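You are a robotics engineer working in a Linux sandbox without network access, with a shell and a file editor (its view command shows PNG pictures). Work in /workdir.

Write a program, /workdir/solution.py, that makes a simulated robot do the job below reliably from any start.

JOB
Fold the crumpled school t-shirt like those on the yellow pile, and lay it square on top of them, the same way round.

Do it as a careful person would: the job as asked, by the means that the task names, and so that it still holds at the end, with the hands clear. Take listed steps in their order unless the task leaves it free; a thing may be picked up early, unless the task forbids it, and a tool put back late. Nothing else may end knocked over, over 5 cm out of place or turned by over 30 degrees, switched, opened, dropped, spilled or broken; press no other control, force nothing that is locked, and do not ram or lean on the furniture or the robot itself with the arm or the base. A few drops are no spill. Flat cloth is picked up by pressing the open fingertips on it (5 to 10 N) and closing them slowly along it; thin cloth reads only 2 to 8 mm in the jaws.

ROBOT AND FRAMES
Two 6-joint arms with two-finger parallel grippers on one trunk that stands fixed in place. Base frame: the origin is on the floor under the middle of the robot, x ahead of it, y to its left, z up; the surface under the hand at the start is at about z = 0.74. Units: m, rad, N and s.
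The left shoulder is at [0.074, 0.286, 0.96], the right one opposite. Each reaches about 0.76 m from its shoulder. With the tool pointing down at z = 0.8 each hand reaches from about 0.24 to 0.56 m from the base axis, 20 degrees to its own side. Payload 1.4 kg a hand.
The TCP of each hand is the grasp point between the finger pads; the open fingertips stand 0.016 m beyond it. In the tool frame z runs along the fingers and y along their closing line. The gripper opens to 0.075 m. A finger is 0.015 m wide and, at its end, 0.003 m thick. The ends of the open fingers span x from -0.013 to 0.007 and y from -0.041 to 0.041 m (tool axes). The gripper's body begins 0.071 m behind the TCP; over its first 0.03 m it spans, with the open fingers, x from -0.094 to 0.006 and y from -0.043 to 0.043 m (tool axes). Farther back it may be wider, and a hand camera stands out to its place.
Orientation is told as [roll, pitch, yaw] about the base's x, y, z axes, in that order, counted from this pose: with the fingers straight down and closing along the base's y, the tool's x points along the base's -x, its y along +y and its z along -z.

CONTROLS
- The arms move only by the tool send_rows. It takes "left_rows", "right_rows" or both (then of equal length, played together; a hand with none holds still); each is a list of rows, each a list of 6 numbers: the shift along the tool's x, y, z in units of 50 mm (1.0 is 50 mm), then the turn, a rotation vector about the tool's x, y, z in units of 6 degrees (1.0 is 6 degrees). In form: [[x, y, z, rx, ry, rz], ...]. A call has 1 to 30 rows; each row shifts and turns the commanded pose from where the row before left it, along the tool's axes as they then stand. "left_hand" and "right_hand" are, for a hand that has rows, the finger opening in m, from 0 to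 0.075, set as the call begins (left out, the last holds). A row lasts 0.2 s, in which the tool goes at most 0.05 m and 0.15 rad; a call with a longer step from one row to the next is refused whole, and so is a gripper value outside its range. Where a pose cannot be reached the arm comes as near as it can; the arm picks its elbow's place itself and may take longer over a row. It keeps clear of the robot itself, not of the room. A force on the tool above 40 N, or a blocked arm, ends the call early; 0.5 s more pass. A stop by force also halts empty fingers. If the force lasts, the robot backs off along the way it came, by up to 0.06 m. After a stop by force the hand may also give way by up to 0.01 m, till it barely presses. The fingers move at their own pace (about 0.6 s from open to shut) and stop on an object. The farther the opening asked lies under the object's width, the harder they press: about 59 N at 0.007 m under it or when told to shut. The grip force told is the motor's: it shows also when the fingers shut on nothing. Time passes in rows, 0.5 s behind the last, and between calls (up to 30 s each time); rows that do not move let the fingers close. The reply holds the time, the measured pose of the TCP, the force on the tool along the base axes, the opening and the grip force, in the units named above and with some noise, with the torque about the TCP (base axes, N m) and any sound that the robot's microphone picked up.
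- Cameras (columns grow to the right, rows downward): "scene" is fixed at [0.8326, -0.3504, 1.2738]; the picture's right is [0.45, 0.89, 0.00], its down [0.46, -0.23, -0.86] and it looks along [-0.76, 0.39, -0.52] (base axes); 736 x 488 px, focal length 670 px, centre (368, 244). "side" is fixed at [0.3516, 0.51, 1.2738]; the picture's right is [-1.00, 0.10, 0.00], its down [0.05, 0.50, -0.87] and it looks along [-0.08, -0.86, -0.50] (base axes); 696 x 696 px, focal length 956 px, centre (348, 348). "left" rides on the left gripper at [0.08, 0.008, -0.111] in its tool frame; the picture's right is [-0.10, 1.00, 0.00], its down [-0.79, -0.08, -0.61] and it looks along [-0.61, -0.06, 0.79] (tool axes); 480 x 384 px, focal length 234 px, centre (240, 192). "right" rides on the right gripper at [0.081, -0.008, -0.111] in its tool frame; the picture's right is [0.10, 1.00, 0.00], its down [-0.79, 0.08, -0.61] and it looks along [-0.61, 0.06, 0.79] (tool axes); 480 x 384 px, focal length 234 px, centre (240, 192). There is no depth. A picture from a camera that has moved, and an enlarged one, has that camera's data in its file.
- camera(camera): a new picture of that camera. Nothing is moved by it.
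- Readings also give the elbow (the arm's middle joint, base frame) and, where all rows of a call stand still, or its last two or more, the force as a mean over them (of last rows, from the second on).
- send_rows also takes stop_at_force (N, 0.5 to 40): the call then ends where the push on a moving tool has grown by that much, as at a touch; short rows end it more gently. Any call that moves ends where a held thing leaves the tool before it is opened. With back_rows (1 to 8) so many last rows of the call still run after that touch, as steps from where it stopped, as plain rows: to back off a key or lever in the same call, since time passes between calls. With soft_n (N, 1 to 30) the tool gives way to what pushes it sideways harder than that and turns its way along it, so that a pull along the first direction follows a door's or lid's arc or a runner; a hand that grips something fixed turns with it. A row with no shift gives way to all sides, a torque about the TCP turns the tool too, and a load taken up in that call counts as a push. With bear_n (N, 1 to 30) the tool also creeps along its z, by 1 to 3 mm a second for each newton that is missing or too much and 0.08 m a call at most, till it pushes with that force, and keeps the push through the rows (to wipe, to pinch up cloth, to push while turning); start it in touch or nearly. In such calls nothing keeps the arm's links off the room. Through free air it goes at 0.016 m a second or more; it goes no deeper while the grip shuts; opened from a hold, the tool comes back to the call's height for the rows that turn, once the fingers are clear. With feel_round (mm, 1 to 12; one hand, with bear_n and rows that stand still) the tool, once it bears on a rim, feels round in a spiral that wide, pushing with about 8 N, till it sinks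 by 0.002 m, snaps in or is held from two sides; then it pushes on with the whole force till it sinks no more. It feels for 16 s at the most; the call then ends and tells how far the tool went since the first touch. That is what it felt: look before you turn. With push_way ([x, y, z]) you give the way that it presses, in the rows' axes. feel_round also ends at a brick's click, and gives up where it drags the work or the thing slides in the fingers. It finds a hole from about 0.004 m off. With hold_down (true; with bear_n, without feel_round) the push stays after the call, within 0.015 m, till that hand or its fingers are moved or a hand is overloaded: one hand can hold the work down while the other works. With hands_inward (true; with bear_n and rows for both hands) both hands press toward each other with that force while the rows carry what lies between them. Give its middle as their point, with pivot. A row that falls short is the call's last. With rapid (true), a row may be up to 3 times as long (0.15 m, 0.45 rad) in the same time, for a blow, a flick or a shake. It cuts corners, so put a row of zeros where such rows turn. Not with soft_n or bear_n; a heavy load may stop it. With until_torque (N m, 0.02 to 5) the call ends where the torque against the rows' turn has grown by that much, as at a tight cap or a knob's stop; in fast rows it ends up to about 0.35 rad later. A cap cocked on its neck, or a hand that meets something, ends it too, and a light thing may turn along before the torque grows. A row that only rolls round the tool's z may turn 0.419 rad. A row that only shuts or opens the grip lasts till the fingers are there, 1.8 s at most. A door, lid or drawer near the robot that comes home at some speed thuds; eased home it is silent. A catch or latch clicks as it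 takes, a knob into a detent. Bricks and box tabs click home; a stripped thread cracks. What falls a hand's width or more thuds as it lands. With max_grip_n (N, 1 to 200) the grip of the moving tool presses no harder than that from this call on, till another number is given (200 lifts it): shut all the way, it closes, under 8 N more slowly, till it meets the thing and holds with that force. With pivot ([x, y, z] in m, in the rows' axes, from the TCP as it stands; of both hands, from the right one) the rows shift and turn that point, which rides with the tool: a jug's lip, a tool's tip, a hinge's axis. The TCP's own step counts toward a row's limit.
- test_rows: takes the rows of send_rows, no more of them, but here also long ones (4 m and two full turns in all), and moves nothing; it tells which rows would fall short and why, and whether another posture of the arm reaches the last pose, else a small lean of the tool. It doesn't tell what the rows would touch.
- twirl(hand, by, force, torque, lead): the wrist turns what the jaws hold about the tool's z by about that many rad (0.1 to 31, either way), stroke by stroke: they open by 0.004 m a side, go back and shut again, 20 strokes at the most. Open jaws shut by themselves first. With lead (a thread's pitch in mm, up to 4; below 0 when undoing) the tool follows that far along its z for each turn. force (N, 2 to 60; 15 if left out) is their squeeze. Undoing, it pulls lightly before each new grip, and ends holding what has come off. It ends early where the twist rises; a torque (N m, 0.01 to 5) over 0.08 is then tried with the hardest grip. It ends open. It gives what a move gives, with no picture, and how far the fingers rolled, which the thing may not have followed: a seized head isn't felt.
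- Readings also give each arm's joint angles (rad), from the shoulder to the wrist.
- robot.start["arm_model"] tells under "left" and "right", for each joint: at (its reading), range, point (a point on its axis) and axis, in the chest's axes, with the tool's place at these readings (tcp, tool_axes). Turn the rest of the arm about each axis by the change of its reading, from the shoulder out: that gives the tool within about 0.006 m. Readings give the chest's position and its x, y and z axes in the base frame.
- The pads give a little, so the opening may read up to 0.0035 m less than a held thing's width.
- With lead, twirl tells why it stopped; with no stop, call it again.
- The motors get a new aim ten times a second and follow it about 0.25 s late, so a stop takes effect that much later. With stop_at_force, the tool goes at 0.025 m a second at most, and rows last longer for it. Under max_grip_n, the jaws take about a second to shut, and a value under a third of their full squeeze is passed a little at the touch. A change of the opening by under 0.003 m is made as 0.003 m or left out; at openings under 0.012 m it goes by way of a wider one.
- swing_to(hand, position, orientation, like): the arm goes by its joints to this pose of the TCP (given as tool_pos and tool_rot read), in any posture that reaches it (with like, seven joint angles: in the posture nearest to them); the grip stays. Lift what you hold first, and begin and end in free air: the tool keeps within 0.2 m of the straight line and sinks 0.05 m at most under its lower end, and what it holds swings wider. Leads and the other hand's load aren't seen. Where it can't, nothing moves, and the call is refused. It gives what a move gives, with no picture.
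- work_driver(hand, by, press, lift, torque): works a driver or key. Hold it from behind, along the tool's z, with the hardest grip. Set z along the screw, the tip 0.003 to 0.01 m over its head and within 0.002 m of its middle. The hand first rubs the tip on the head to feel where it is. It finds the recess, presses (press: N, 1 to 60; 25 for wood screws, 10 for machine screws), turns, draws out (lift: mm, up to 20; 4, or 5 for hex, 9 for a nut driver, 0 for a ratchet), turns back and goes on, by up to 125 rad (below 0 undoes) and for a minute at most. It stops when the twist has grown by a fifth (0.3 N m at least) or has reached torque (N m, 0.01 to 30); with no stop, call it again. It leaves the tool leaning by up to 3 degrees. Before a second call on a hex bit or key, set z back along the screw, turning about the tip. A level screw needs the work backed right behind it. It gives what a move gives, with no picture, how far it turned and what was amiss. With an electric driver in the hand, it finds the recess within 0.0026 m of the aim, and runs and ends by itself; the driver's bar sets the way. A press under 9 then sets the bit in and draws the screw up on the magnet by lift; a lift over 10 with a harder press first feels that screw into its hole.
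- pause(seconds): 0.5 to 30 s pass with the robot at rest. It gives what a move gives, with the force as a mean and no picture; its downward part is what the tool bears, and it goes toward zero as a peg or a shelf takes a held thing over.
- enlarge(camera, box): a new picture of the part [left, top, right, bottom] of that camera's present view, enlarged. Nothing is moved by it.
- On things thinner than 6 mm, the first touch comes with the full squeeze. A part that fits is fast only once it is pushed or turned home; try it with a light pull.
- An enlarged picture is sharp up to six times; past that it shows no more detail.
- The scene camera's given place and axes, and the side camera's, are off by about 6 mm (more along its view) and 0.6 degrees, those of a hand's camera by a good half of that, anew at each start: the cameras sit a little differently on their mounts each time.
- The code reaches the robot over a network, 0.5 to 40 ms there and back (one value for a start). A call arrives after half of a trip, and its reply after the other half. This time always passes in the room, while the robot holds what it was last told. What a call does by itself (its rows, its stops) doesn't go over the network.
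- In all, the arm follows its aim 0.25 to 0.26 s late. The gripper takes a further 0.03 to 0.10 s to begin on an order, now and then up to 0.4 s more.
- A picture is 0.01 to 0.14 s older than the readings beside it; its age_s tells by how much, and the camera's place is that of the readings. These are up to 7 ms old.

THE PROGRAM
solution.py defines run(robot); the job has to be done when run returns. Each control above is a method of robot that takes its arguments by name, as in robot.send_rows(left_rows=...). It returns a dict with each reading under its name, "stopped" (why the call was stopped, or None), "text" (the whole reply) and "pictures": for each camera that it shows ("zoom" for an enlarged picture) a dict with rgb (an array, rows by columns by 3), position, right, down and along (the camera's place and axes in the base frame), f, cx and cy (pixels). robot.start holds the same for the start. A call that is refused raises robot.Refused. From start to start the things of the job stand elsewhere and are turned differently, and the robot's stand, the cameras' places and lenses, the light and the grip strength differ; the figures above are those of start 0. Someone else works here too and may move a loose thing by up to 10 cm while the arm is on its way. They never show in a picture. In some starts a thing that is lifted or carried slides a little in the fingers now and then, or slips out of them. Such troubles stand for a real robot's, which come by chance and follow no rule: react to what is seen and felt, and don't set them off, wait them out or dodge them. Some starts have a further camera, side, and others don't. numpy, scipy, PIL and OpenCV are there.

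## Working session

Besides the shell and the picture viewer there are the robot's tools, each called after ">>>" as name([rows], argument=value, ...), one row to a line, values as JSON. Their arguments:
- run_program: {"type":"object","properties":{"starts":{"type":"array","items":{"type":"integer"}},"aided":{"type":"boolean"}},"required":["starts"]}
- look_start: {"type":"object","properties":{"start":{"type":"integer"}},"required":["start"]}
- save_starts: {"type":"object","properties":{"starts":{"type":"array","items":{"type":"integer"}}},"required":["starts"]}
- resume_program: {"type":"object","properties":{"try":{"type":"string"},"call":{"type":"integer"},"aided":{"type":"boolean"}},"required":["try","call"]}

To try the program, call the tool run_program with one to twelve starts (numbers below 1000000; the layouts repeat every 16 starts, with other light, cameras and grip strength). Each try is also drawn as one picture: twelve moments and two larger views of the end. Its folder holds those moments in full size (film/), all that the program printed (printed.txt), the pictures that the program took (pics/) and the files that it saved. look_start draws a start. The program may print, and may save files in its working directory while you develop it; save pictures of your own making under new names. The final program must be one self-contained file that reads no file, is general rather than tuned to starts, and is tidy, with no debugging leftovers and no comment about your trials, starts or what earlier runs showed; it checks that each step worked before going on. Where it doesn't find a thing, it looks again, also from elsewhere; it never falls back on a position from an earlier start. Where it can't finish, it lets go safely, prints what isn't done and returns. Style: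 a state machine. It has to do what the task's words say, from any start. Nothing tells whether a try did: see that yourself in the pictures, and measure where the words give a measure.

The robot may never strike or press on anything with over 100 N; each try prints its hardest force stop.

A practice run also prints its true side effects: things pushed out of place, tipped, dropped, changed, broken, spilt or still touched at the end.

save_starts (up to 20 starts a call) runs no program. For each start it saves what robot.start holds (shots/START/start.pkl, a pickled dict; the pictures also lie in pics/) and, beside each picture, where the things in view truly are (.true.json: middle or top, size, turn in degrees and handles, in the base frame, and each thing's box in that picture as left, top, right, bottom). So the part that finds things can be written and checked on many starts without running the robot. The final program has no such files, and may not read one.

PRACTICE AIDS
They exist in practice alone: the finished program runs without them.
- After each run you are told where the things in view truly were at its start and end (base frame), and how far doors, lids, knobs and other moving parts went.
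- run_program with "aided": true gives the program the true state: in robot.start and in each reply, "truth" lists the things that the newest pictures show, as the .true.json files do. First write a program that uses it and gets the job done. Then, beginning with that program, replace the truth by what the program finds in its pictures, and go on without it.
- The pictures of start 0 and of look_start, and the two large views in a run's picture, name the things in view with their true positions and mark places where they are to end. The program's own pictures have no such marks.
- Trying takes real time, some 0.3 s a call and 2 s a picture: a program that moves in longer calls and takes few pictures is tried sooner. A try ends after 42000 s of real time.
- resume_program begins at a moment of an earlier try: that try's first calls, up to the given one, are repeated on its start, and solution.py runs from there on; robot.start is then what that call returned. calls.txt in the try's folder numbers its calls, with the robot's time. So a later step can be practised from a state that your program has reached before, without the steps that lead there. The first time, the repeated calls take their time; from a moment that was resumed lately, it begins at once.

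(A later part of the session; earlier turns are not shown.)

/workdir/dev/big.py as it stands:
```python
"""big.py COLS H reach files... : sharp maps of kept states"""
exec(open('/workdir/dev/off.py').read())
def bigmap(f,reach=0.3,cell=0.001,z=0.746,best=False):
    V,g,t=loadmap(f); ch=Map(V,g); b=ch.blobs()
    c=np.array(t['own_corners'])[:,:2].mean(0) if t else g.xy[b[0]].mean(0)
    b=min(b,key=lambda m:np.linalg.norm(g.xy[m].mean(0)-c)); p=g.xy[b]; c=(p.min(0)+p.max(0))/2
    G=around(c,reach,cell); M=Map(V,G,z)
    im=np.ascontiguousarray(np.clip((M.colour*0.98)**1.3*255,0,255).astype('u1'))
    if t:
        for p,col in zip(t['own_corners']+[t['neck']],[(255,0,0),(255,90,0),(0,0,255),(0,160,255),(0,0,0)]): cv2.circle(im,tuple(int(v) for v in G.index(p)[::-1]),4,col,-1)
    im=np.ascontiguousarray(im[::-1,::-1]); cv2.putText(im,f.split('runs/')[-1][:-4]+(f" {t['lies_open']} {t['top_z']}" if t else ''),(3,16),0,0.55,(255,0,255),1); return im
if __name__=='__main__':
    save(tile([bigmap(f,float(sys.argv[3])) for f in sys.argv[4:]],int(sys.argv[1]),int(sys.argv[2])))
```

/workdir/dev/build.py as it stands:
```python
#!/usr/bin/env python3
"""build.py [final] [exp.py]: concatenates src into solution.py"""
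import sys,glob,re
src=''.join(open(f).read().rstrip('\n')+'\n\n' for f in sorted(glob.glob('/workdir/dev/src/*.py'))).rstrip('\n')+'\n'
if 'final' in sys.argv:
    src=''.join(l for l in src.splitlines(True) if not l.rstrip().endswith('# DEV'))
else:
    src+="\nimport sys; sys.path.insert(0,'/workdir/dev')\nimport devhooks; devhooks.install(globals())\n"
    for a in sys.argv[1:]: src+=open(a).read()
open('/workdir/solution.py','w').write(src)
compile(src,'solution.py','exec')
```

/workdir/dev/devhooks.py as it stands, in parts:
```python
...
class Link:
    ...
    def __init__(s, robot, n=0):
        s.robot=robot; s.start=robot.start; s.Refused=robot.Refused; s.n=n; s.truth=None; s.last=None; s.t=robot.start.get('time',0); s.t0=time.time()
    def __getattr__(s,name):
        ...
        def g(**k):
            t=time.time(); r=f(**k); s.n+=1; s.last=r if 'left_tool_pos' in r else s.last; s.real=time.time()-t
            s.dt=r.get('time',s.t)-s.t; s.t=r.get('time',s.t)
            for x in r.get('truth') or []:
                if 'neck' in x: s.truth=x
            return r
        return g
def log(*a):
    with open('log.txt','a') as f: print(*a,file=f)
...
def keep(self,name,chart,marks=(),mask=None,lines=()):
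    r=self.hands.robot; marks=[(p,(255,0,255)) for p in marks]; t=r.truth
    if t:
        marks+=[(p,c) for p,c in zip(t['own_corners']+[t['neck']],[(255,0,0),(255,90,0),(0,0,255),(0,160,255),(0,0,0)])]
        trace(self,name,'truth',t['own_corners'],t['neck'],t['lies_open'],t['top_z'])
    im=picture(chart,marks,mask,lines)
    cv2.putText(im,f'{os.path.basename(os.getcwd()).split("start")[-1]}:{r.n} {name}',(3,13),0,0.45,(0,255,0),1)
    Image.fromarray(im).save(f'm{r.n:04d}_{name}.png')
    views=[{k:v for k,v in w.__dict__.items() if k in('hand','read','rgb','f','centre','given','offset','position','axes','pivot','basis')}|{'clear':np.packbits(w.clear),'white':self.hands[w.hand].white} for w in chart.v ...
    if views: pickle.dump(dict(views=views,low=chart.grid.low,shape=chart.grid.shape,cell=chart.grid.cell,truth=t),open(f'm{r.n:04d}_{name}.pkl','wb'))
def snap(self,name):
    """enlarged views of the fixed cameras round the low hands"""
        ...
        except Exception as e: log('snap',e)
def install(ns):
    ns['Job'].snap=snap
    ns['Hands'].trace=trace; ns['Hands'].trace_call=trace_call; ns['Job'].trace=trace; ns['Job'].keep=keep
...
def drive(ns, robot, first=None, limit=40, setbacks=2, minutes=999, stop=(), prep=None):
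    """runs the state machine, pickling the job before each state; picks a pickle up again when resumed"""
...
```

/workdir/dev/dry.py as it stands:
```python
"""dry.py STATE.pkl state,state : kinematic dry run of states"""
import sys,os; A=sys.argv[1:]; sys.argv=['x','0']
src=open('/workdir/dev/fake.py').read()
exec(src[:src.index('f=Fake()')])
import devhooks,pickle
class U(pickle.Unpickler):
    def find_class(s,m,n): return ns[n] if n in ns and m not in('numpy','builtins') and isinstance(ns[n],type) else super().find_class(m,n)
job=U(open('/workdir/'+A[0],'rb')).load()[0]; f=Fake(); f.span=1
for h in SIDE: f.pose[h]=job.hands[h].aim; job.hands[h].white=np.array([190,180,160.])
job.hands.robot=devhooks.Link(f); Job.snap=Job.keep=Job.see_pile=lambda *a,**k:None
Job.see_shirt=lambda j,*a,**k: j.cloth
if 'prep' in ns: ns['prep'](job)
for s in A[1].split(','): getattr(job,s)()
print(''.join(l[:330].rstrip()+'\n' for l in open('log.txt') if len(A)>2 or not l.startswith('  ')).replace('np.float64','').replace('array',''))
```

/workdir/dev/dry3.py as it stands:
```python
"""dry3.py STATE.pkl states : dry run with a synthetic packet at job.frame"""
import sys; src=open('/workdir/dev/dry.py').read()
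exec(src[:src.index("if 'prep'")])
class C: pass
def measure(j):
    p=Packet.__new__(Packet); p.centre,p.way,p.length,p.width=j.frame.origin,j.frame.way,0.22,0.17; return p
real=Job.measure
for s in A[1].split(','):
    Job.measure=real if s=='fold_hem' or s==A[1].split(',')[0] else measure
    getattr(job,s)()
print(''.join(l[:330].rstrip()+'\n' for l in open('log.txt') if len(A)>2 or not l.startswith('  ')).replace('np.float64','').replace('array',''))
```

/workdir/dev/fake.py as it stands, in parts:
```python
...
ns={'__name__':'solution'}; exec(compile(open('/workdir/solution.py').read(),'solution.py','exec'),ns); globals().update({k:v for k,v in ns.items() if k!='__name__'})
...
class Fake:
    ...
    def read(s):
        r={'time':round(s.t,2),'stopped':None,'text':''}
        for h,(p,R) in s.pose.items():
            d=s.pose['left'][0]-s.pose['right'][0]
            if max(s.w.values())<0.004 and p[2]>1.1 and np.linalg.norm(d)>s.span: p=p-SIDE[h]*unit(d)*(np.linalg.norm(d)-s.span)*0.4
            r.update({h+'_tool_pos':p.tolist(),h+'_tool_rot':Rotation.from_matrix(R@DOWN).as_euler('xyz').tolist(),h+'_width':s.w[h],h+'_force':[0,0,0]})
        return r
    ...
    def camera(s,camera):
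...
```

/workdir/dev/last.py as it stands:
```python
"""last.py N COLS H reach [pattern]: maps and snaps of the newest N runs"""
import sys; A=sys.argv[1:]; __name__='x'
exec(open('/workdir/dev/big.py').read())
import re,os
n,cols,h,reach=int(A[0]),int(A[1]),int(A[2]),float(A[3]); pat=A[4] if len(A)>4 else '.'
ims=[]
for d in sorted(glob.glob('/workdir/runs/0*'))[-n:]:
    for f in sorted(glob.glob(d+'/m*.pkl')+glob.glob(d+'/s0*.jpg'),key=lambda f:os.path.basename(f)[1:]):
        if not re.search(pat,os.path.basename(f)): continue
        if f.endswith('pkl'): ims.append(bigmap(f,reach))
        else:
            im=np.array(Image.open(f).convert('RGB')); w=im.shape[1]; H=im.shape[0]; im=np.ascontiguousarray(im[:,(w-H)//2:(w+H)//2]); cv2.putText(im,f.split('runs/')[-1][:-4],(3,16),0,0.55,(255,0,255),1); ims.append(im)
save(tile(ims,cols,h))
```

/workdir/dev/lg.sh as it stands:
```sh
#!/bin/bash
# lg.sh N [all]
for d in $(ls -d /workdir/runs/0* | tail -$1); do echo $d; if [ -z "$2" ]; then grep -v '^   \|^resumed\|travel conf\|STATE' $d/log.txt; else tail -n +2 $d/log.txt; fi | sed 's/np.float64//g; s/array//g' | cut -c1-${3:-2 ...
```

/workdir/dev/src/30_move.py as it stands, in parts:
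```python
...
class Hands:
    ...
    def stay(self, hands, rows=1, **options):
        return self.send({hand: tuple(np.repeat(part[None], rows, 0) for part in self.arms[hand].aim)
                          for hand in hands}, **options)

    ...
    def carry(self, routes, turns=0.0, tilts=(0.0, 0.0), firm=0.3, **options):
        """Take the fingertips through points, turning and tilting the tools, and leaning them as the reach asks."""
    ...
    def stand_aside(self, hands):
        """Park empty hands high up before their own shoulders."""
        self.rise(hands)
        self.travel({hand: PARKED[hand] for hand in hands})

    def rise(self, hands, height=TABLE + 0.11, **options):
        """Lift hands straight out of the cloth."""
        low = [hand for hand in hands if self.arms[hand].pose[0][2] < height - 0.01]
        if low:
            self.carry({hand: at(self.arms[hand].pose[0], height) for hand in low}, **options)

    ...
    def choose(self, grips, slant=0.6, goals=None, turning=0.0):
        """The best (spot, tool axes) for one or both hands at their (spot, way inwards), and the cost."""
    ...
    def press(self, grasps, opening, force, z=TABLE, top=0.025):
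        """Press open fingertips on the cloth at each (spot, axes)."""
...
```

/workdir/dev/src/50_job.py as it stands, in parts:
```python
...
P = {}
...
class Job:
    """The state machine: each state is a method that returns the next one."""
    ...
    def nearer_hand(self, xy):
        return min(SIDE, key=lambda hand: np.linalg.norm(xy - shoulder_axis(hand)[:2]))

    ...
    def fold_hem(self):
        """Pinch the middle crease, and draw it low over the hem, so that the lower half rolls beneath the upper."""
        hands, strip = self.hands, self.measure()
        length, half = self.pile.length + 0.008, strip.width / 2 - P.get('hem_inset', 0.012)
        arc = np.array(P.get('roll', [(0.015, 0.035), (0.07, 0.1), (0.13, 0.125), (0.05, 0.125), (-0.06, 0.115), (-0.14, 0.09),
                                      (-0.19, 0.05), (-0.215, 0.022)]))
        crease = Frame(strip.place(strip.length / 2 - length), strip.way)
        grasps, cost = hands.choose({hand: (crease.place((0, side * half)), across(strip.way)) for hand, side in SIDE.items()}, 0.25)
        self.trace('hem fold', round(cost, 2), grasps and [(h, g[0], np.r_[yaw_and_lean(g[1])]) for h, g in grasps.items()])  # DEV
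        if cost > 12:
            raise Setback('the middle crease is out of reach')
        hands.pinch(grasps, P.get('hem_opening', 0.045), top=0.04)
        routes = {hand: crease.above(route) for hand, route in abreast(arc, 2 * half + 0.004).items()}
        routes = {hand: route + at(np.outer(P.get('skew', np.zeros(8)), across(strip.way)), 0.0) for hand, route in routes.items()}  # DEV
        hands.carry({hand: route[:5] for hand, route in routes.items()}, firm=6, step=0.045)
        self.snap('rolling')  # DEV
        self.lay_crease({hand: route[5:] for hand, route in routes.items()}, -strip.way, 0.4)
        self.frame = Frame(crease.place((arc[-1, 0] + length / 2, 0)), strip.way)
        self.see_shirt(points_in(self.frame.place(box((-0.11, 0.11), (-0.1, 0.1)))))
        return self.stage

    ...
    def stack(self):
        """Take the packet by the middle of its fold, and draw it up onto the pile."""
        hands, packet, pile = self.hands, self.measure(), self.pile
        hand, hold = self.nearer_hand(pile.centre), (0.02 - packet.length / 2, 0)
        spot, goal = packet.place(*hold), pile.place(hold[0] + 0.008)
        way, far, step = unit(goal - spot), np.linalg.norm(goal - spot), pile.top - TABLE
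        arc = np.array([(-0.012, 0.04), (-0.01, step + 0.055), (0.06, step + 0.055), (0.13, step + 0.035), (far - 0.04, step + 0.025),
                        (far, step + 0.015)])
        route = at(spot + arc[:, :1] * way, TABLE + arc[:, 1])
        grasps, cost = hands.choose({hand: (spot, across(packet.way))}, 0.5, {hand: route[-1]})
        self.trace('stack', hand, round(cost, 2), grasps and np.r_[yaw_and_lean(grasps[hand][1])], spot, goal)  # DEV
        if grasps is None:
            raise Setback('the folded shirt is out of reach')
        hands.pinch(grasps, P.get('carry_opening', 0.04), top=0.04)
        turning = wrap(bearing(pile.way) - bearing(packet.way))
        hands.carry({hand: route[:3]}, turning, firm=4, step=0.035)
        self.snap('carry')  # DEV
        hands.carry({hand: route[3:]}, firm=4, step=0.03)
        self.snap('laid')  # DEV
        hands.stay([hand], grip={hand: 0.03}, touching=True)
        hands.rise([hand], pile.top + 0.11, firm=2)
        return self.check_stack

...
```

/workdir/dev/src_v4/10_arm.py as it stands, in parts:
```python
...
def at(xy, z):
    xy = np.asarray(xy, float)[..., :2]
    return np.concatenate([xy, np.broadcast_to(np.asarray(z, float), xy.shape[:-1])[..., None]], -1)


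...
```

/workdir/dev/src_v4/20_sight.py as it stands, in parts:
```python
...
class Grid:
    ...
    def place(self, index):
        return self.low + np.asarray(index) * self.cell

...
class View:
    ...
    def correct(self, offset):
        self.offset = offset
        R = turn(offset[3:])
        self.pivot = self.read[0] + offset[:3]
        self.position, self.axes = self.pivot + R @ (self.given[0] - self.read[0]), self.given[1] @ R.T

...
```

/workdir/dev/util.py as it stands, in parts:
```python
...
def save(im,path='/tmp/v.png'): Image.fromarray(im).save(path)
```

View /tmp/v.png

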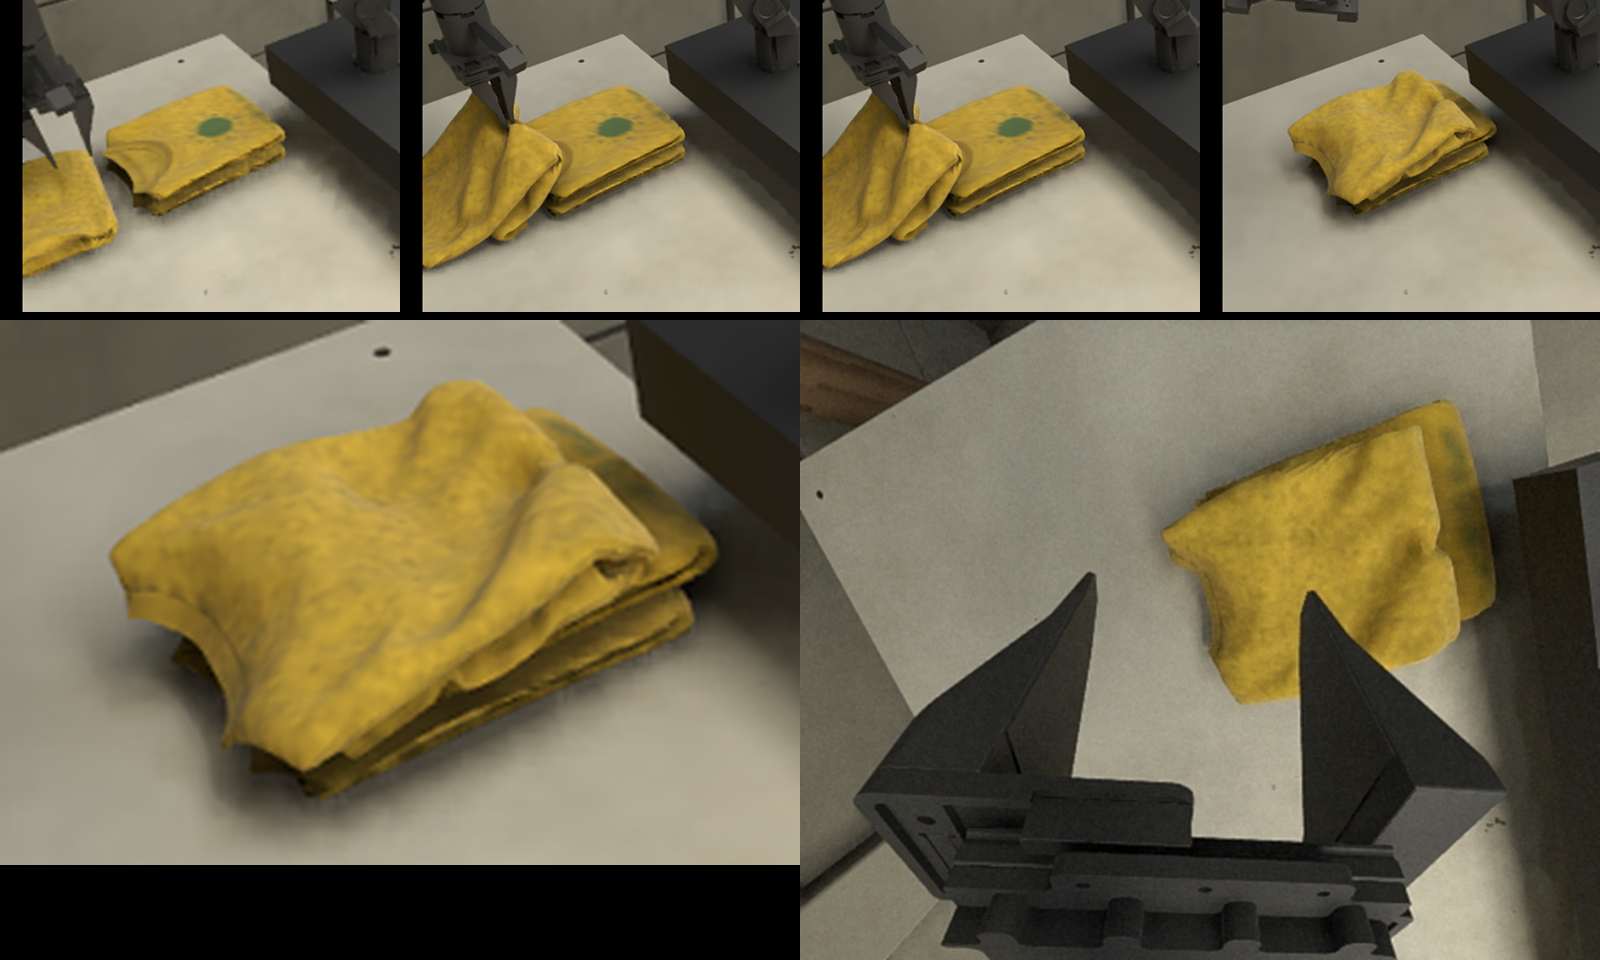

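```bash
cd /workdir; python - <<'E'
p='dev/src/50_job.py'; s=open(p).read()
s=s.replace("hold = self.nearer_hand(pile.centre), (0.02 - packet.length / 2, 0)","hold = self.nearer_hand(pile.centre), (P.get('edge', 0.004) - packet.length / 2, 0)")
s=s.replace("spot, goal = packet.place(*hold), pile.place(hold[0] + 0.008)","spot, goal = packet.place(*hold), pile.place(0.012 - packet.length / 2)")
s=s.replace("""        hands.carry({hand: route[3:]}, firm=4, step=0.03)
""","""        hands.carry({hand: route[3:]}, tilts=-way * np.array([[0.2], [0.5], [0.6]]), firm=4, step=0.03)
""")
s=s.replace("(0.13, step + 0.035), (far - 0.04, step + 0.025),\n                        (far, step + 0.015)","(0.13, step + 0.04), (far - 0.04, step + 0.032),\n                        (far, step + 0.018)")
s=s.replace("        self.snap('rolling')  # DEV\n","")
open(p,'w').write(s)
p='dev/devhooks.py'; s=open(p).read()
s=s.replace("def install(ns):","""def zoom(self,name,c3,half=0.17):
    r=self.hands.robot; p=r.camera(camera='scene')['pictures']['scene']; im=np.asarray(p['rgb']); d=np.array(c3)-np.array(p['position']); z=d@p['along']
    u,v,h=p['cx']+p['f']*(d@p['right'])/z,p['cy']+p['f']*(d@p['down'])/z,p['f']*half/z
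    try:
        q=r.enlarge(camera='scene',box=[int(max(u-h,0)),int(max(v-h*0.75,0)),int(min(u+h,im.shape[1])),int(min(v+h*0.75,im.shape[0]))])['pictures']['zoom']
        Image.fromarray(np.asarray(q['rgb'])).resize((640,480),Image.LANCZOS).save(f's{r.n:04d}_{name}_scene.jpg')
    except Exception as e: log('zoom',e)
def install(ns):
    ns['Job'].zoom=zoom""")
s=s.replace("""                if 'neck' in x: s.truth=x
""","""                if 'neck' in x: s.truth=x
                elif x.get('name','').startswith('folded'): s.boxes[round(x['centre'][2],2)]=x['centre'][:2]+[x['yaw']]
""").replace("s.robot=robot; s.start","s.boxes={}; s.robot=robot; s.start").replace("t['lies_open'],t['top_z'])","t['lies_open'],t['top_z'],r.boxes)")
open(p,'w').write(s)
E
cat > dev/exp3.py <<'E'
P['up']=True; P['skew']=-0.055*np.array([0,0,0,0.1,0.4,0.7,0.9,1])
P['roll']=[(0.015, 0.035), (0.08, 0.115), (0.135, 0.175), (0.08, 0.168), (-0.02, 0.115), (-0.11, 0.075), (-0.165, 0.042), (-0.2, 0.022)]
def test_spread(job):
    pile,hands=job.pile,job.hands; spot=pile.place(0.035-pile.length/2); h='right'
    g,c=hands.choose({h:(spot,pile.way)},0.25); R=g[h][1]
    hands.press({h:(spot,R)},0.012,3,pile.top+0.006,0.04)
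    hands.stay([h],grip={h:0.05},touching=True)
    hands.rise([h],pile.top+0.11,firm=2)
    job.check_stack()
Job.test_spread=test_spread
cs=Job.check_stack
def check_stack(job):
    cs(job); job.hands.stand_aside(['right']); job.zoom('end',at(job.pile.centre,0.79))
    if not getattr(job,'did',0): job.did=1; return job.test_spread
Job.check_stack=check_stack
def run(robot):
    devhooks.drive(globals(),robot,'fold_hem',limit=8,setbacks=0)
E
python dev/build.py dev/exp3.py; sed -i 's/Job.snap=Job.keep=/Job.zoom=Job.snap=Job.keep=/' dev/dry.py; python dev/dry3.py runs/022_start2/state_0126_fold_hem.pkl fold_hem,stage,stack,test_spread | grep -v packet
```

```text
ARMS 9.7 -0.0
[0 0s 0] hem fold 1.27 [('left', ([0.337, 0.117]), ([-0.454,  0.549, -0.268])), ('right', ([0.462, 0.056]), ([ 2.688,  0.078, -0.038]))]
[0 0s 0] travel plan 4 2.3
[6 13s 0]   tilt [([-0.716,  0.182, -0.298]), ([ 2.426, -0.322, -0.134])]
[8 16s 1] shove right 0.03 [1.047 0.    0.   ] [-0.19   0.257 -0.049] [0.359 0.005 0.74 ] [ 0.543 -0.432  0.74 ]
[8 16s 1] travel plan 4 2.0
[13 26s 1] stack right 0.1 [-1.571  0.     0.   ] [ 0.438 -0.417] [ 0.201 -0.417]
```

```bash
cd /workdir; sed -i 's/\[0,0,0,0.1,0.4,0.7,0.9,1\]/[0,0,0,0.15,0.55,0.85,1,1]/' dev/exp3.py; python dev/build.py dev/exp3.py; python dev/dry3.py runs/022_start2/state_0126_fold_hem.pkl fold_hem | grep -v packet
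```

```text
[0 0s 0] hem fold 1.27 [('left', ([0.337, 0.117]), ([-0.454,  0.549, -0.268])), ('right', ([0.462, 0.056]), ([ 2.688,  0.078, -0.038]))]
[0 0s 0] travel plan 4 2.3
[6 13s 0]   tilt [([-0.716,  0.182, -0.298]), ([ 2.426, -0.322, -0.134])]
```

>>> resume_program(try="022_start2", call=126, aided=true)

```text
start 2: the program ran to its end; ended at 263 s after 56 calls; force stops 0; side effects: none; picture: runs/025_start2/film.png
truly, at the start (base frame, m): yellow school t-shirt middle [0.399, -0.026, 0.77], its own corners (two of the hem, then the upper outer ends) [[0.363, -0.026, 0.741], [0.353, 0.032, 0.742], [0.347, -0.009, 0.763], [0.432, -0.014, 0.741]], the middle of its top edge [0.411, 0.046, 0.743], 21% lying open; folded school t-shirt middle [0.305, -0.415, 0.771], turned -89.0 degrees; folded school t-shirt middle [0.315, -0.411, 0.75], turned -91.0 degrees
truly, at the end (base frame, m): yellow school t-shirt middle [0.293, -0.414, 0.792], its own corners (two of the hem, then the upper outer ends) [[0.389, -0.482, 0.786], [0.378, -0.311, 0.783], [0.355, -0.417, 0.787], [0.361, -0.398, 0.8]], the middle of its top edge [0.395, -0.415, 0.783], 31% lying open; folded school t-shirt middle [0.299, -0.414, 0.771], turned -89.0 degrees; folded school t-shirt middle [0.314, -0.411, 0.75], turned -91.0 degrees
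```

```bash
cd /workdir; dev/lg.sh 1 x 230 | grep -v rapid; rm -f /tmp/v.png runs/025_start2/s*_side.jpg; python dev/last.py 1 4 420 0.2
```

```text
/workdir/runs/025_start2
[126 189s 0] STATE fold_hem
[126 189s 0] packet [0.402 0.093] [0.438 0.899] 0.42319260637515327 0.1633450757384551 0.9992704911635911
[126 189s 0] packet truth [[0.331, -0.108, 0.742], [0.305, -0.082, 0.741], [0.49, 0.176, 0.741], [0.428, 0.219, 0.751]] [0.51, 0.276, 0.742] 0.48 0.768 {}
[126 189s 0] hem fold 1.27 [('left', ([0.337, 0.117]), ([-0.454,  0.549, -0.268])), ('right', ([0.462, 0.056]), ([ 2.688,  0.078, -0.038]))]
[126 189s 0] travel plan 4 2.3
   128 193.5s dt1.2 real13 l n3 tip[0.342 0.114 0.747] lag[ 5. -3.  2.] F[-1.0, 0.5, 3.9] w0.0451 | r n3 tip[0.46  0.055 0.747] lag[-2. -1.  2.] F[-5.3, -5.8, 3.6] w0.0451 [] 
   129 194.4s dt0.9 real20 l n2 tip[0.343 0.113 0.746] lag[ 6. -4.  1.] F[-1.6, 0.7, 5.0] w0.0451 | r n2 tip[0.461 0.055 0.746] lag[-1. -1.  1.] F[0.9, 2.7, 6.8] w0.0451 ['bear_n'] 
   130 196.4s dt2.0 real53 l n1 tip[0.344 0.112 0.746] lag[ 8. -6.  6.] F[-0.5, 0.1, 3.7] w0.0032 | r n1 tip[0.466 0.056 0.746] lag[3. 0. 6.] F[0.7, 0.9, 5.8] w0.0053 ['max_grip_n', 'left_hand', 'right_hand'] 
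   131 200.9s dt4.5 real107 l n18 tip[0.358 0.086 0.86 ] lag[ 5. -1.  5.] F[0.1, -0.2, 1.2] w0.0032 | r n18 tip[0.477 0.029 0.854] lag[-5.  5. -1.] F[2.0, 1.5, -3.1] w0.0046 [] 
   132 204.8s dt3.9 real87 l n16 tip[ 0.3   -0.089  0.763] lag[ 3. -3.  1.] F[-0.8, 3.7, 1.4] w0.0031 | r n16 tip[ 0.427 -0.148  0.763] lag[2. 1. 0.] F[-4.6, -2.1, 1.2] w0.0041 [] 
[132 205s 288]   tilt [([-0.714,  0.186, -0.303]), ([ 2.183, -0.324, -0.124])]
   135 205.8s dt1.0 real19 l n1 tip[ 0.298 -0.088  0.761] lag[-0. -1. -1.] F[-2.4, 4.1, 2.6] w0.0252 | r n1 tip[ 0.428 -0.148  0.762] lag[ 2. -0.  0.] F[2.6, 1.7, 0.1] w0.025 ['left_hand', 'right_hand'] 
   136 208.5s dt2.7 real27 l n10 tip[ 0.284 -0.108  0.852] lag[-2.  0. -0.] F[-0.6, 1.7, -0.7] w0.0252 | r n10 tip[ 0.417 -0.173  0.85 ] lag[ 2. -2. -2.] F[4.6, 1.9, -0.3] w0.0252 [] 
[136 208s 341] travel plan 1 2.8
[139 212s 350] STATE stage
[139 212s 350] packet [ 0.409 -0.037] [0.5   0.866] 0.2170035896170553 0.2166268292282648 0.973179499115775
[139 212s 350] packet truth [[0.463, -0.017, 0.742], [0.359, 0.073, 0.749], [0.435, -0.002, 0.741], [0.433, 0.024, 0.754]] [0.476, 0.05, 0.742] 0.31 0.78 {0.75: [0.315, -0.411, -91.0], 0.77: [0.305, -0.415, -89.0]}
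[139 212s 351] shove right 0.03 [0.785 0.    0.   ] [-0.382  0.243 -0.098] [ 0.409 -0.037  0.74 ] [ 0.542 -0.432  0.74 ]
   141 217.5s dt1.2 real13 r n3 tip[ 0.406 -0.035  0.749] lag[-3.  2.  4.] F[-3.9, -3.5, 5.9] w0.0748 [] 
   142 218.5s dt1.0 real21 r n2 tip[ 0.406 -0.035  0.749] lag[-3.  2.  4.] F[0.3, -0.8, 5.4] w0.0748 ['bear_n'] 
   143 222.0s dt3.5 real91 r n15 tip[ 0.539 -0.428  0.75 ] lag[-3.  4.  6.] F[-3.7, 2.1, 3.6] w0.0746 ['bear_n'] 
   144 223.2s dt1.2 real18 r n3 tip[ 0.532 -0.432  0.851] lag[-10.   0.   1.] F[-1.0, 0.2, -1.3] w0.0748 [] 
[147 226s 511] STATE stage
[147 226s 511] packet [ 0.538 -0.43 ] [-0.995  0.105] 0.21121763461031956 0.21053579313179074 0.9770429926598155
[147 226s 511] packet truth [[0.582, -0.465, 0.742], [0.62, -0.333, 0.746], [0.584, -0.433, 0.741], [0.606, -0.42, 0.754]] [0.646, -0.45, 0.742] 0.32 0.779 {0.75: [0.315, -0.411, -91.0], 0.77: [0.305, -0.415, -89.0]}
[147 226s 511] STATE stack
[147 226s 511] packet [ 0.538 -0.43 ] [-0.995  0.105] 0.21121763461031956 0.21053579313179074 0.9770429926598155
[147 226s 511] packet truth [[0.582, -0.465, 0.742], [0.62, -0.333, 0.746], [0.584, -0.433, 0.741], [0.606, -0.42, 0.754]] [0.646, -0.45, 0.742] 0.32 0.779 {0.75: [0.315, -0.411, -91.0], 0.77: [0.305, -0.415, -89.0]}
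[147 226s 511] stack right 0.12 [-1.676  0.     0.   ] [ 0.437 -0.42 ] [ 0.205 -0.417]
[147 226s 511] travel plan 7 3.0
   149 231.0s dt1.2 real13 r n3 tip[ 0.447 -0.423  0.747] lag[10. -3.  2.] F[-3.0, 0.7, 1.0] w0.0398 [] 
   150 231.9s dt0.9 real21 r n2 tip[ 0.447 -0.423  0.745] lag[10. -3. -0.] F[0.6, 0.7, 5.3] w0.0398 ['bear_n'] 
   151 233.5s dt1.6 real35 r n1 tip[ 0.444 -0.422  0.743] lag[ 7. -2.  5.] F[-2.3, 1.5, 2.8] w0.0049 ['max_grip_n', 'right_hand'] 
   152 235.1s dt1.6 real34 r n5 tip[ 0.384 -0.423  0.834] lag[ 6. -4. -1.] F[3.9, -1.2, -1.5] w0.0049 [] 
   155 237.7s dt2.6 real55 r n9 tip[ 0.206 -0.416  0.8  ] lag[0. 0. 2.] F[-1.5, 1.3, 1.3] w0.0048 [] 
   158 238.7s dt1.0 real22 r n1 tip[ 0.203 -0.415  0.801] lag[-3.  2.  2.] F[-0.2, 1.1, -1.7] w0.0298 ['right_hand'] 
   159 240.1s dt1.4 real18 r n4 tip[ 0.203 -0.419  0.892] lag[-2. -2.  2.] F[1.4, -1.2, 0.7] w0.0298 [] 
[159 240s 729] STATE check_stack
[159 240s 729] travel plan 6 2.5
[165 247s 747] stacked truth [[0.389, -0.482, 0.786], [0.378, -0.311, 0.783], [0.356, -0.417, 0.787], [0.363, -0.397, 0.8]] [0.395, -0.413, 0.783] 0.3 0.82 {0.75: [0.314, -0.411, -91.0], 0.77: [0.299, -0.414, -89.0]}
[168 249s 753] STATE test_spread
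   170 251.8s dt1.1 real9 r n3 tip[ 0.229 -0.416  0.792] lag[0. 1. 1.] F[-0.1, 0.9, 2.3] w0.0121 [] 
   171 252.8s dt1.0 real18 r n2 tip[ 0.228 -0.416  0.79 ] lag[-0.  1. -1.] F[0.4, 1.2, 2.1] w0.0121 ['bear_n'] 
   172 253.7s dt0.9 real28 r n1 tip[ 0.227 -0.415  0.791] lag[-1.  1.  3.] F[1.0, 1.0, 1.3] w0.05 ['right_hand'] 
   173 255.0s dt1.3 real28 r n3 tip[ 0.228 -0.417  0.891] lag[-0. -0.  1.] F[2.1, -0.3, 0.8] w0.0502 [] 
[179 261s 852] stacked truth [[0.389, -0.482, 0.786], [0.378, -0.311, 0.783], [0.355, -0.417, 0.787], [0.361, -0.398, 0.8]] [0.395, -0.415, 0.783] 0.31 0.819 {0.75: [0.314, -0.411, -91.0], 0.77: [0.299, -0.414, -89.0]}
[182 263s 859] END
```

View /tmp/v.png

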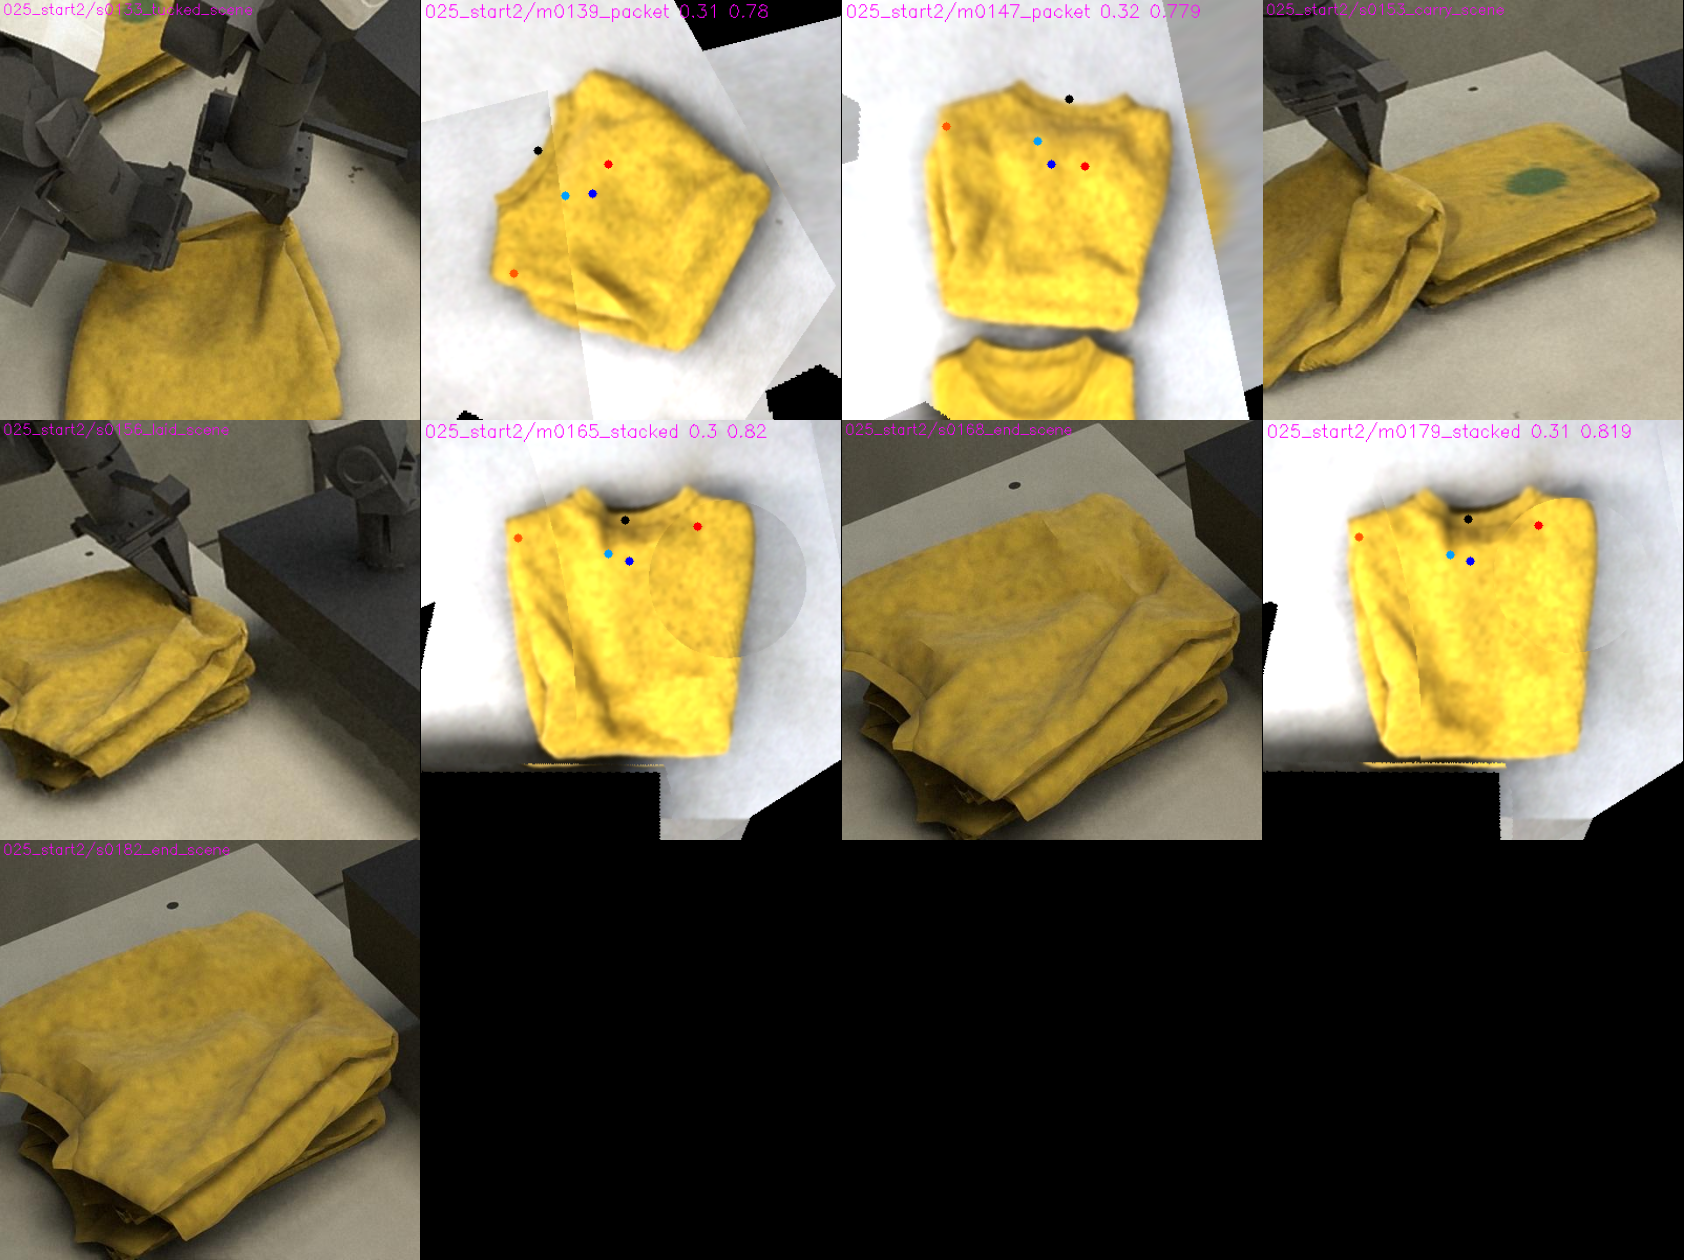

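```bash
cd /workdir
ls runs; ls runs/014*/ runs/013*/ runs/010_start2; cat dev/last.py
```

```text
002_start1
003_start12
003_start13
003_start14
003_start4
004_start0
005_start0
006_start0
007_start0
008_start0
008_start1
008_start12
008_start13
008_start15
008_start2
008_start3
008_start4
008_start5
008_start7
008_start8
008_start9
009_start0
009_start1
009_start10
009_start12
009_start15
009_start2
009_start3
009_start4
009_start5
009_start7
009_start8
009_start9
010_start0
010_start2
010_start5
010_start9
011_start2
012_start9
013_start2
014_start9
015_start2
016_start2
017_start2
018_start2
019_start2
020_start2
021_start2
022_start2
023_start2
024_start2
025_start2
runs/010_start2:
calls.txt
film
film.png
log.txt
m0027_pile.pkl
m0027_pile.png
m0027_survey.pkl
m0027_survey.png
m0030_heap.pkl
m0030_heap.png
m0041_trail.pkl
m0041_trail.png
m0053_trail.pkl
m0053_trail.png
m0070_side.pkl
m0070_side.png
m0070_stock.pkl
m0070_stock.png
m0091_laid.pkl
m0091_laid.png
m0091_side.pkl
m0091_side.png
m0109_laid.pkl
m0109_laid.png
pics
printed.txt
s0037_hang_scene.jpg
s0038_hang_side.jpg
s0049_hang_scene.jpg
s0050_hang_side.jpg
s0063_spread_scene.jpg
s0064_spread_side.jpg
s0083_side_scene.jpg
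s0084_side_side.jpg
s0102_side_scene.jpg
s0103_side_side.jpg
solution.py
state_0027_take_tip.key
state_0027_take_tip.pkl
state_0035_trail.key
state_0035_trail.pkl
state_0047_trail.key
state_0047_trail.pkl
state_0057_spread.key
state_0057_spread.pkl
state_0070_take_side.key
state_0070_take_side.pkl
state_0070_take_stock.key
state_0070_take_stock.pkl
state_0078_lay_side.key
state_0078_lay_side.pkl
state_0091_check_side.key
state_0091_check_side.pkl
state_0091_take_side.key
state_0091_take_side.pkl
state_0097_lay_side.key
state_0097_lay_side.pkl
state_0109_check_side.key
state_0109_check_side.pkl
state_0109_fold_side.key
state_0109_fold_side.pkl
state_0115_end.key
state_0115_end.pkl

runs/013_start2/:
calls.txt
film
film.png
log.txt
m0087_laid.pkl
m0087_laid.png
pics
printed.txt
s0078_hem_scene.jpg
s0079_hem_side.jpg
solution.py
state_0076_lay_flat.key
state_0076_lay_flat.pkl
state_0087_check_lay.pkl
state_0087_fold_side.key
state_0087_fold_side.pkl

runs/014_start9/:
calls.txt
film
film.png
log.txt
m0108_laid.pkl
m0108_laid.png
pics
printed.txt
s0101_hem_scene.jpg
s0102_hem_side.jpg
solution.py
state_0099_lay_flat.key
state_0099_lay_flat.pkl
state_0108_check_lay.key
state_0108_check_lay.pkl
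state_0108_fold_side.key
state_0108_fold_side.pkl
"""last.py N COLS H reach [pattern]: maps and snaps of the newest N runs"""
import sys; A=sys.argv[1:]; __name__='x'
exec(open('/workdir/dev/big.py').read())
import re,os
n,cols,h,reach=int(A[0]),int(A[1]),int(A[2]),float(A[3]); pat=A[4] if len(A)>4 else '.'
ims=[]
for d in sorted(glob.glob('/workdir/runs/0*'))[-n:]:
    for f in sorted(glob.glob(d+'/m*.pkl')+glob.glob(d+'/s0*.jpg'),key=lambda f:os.path.basename(f)[1:]):
        if not re.search(pat,os.path.basename(f)): continue
        if f.endswith('pkl'): ims.append(bigmap(f,reach))
        else:
            im=np.array(Image.open(f).convert('RGB')); w=im.shape[1]; H=im.shape[0]; im=np.ascontiguousarray(im[:,(w-H)//2:(w+H)//2]); cv2.putText(im,f.split('runs/')[-1][:-4],(3,16),0,0.55,(255,0,255),1); ims.append(im)
save(tile(ims,cols,h))
```

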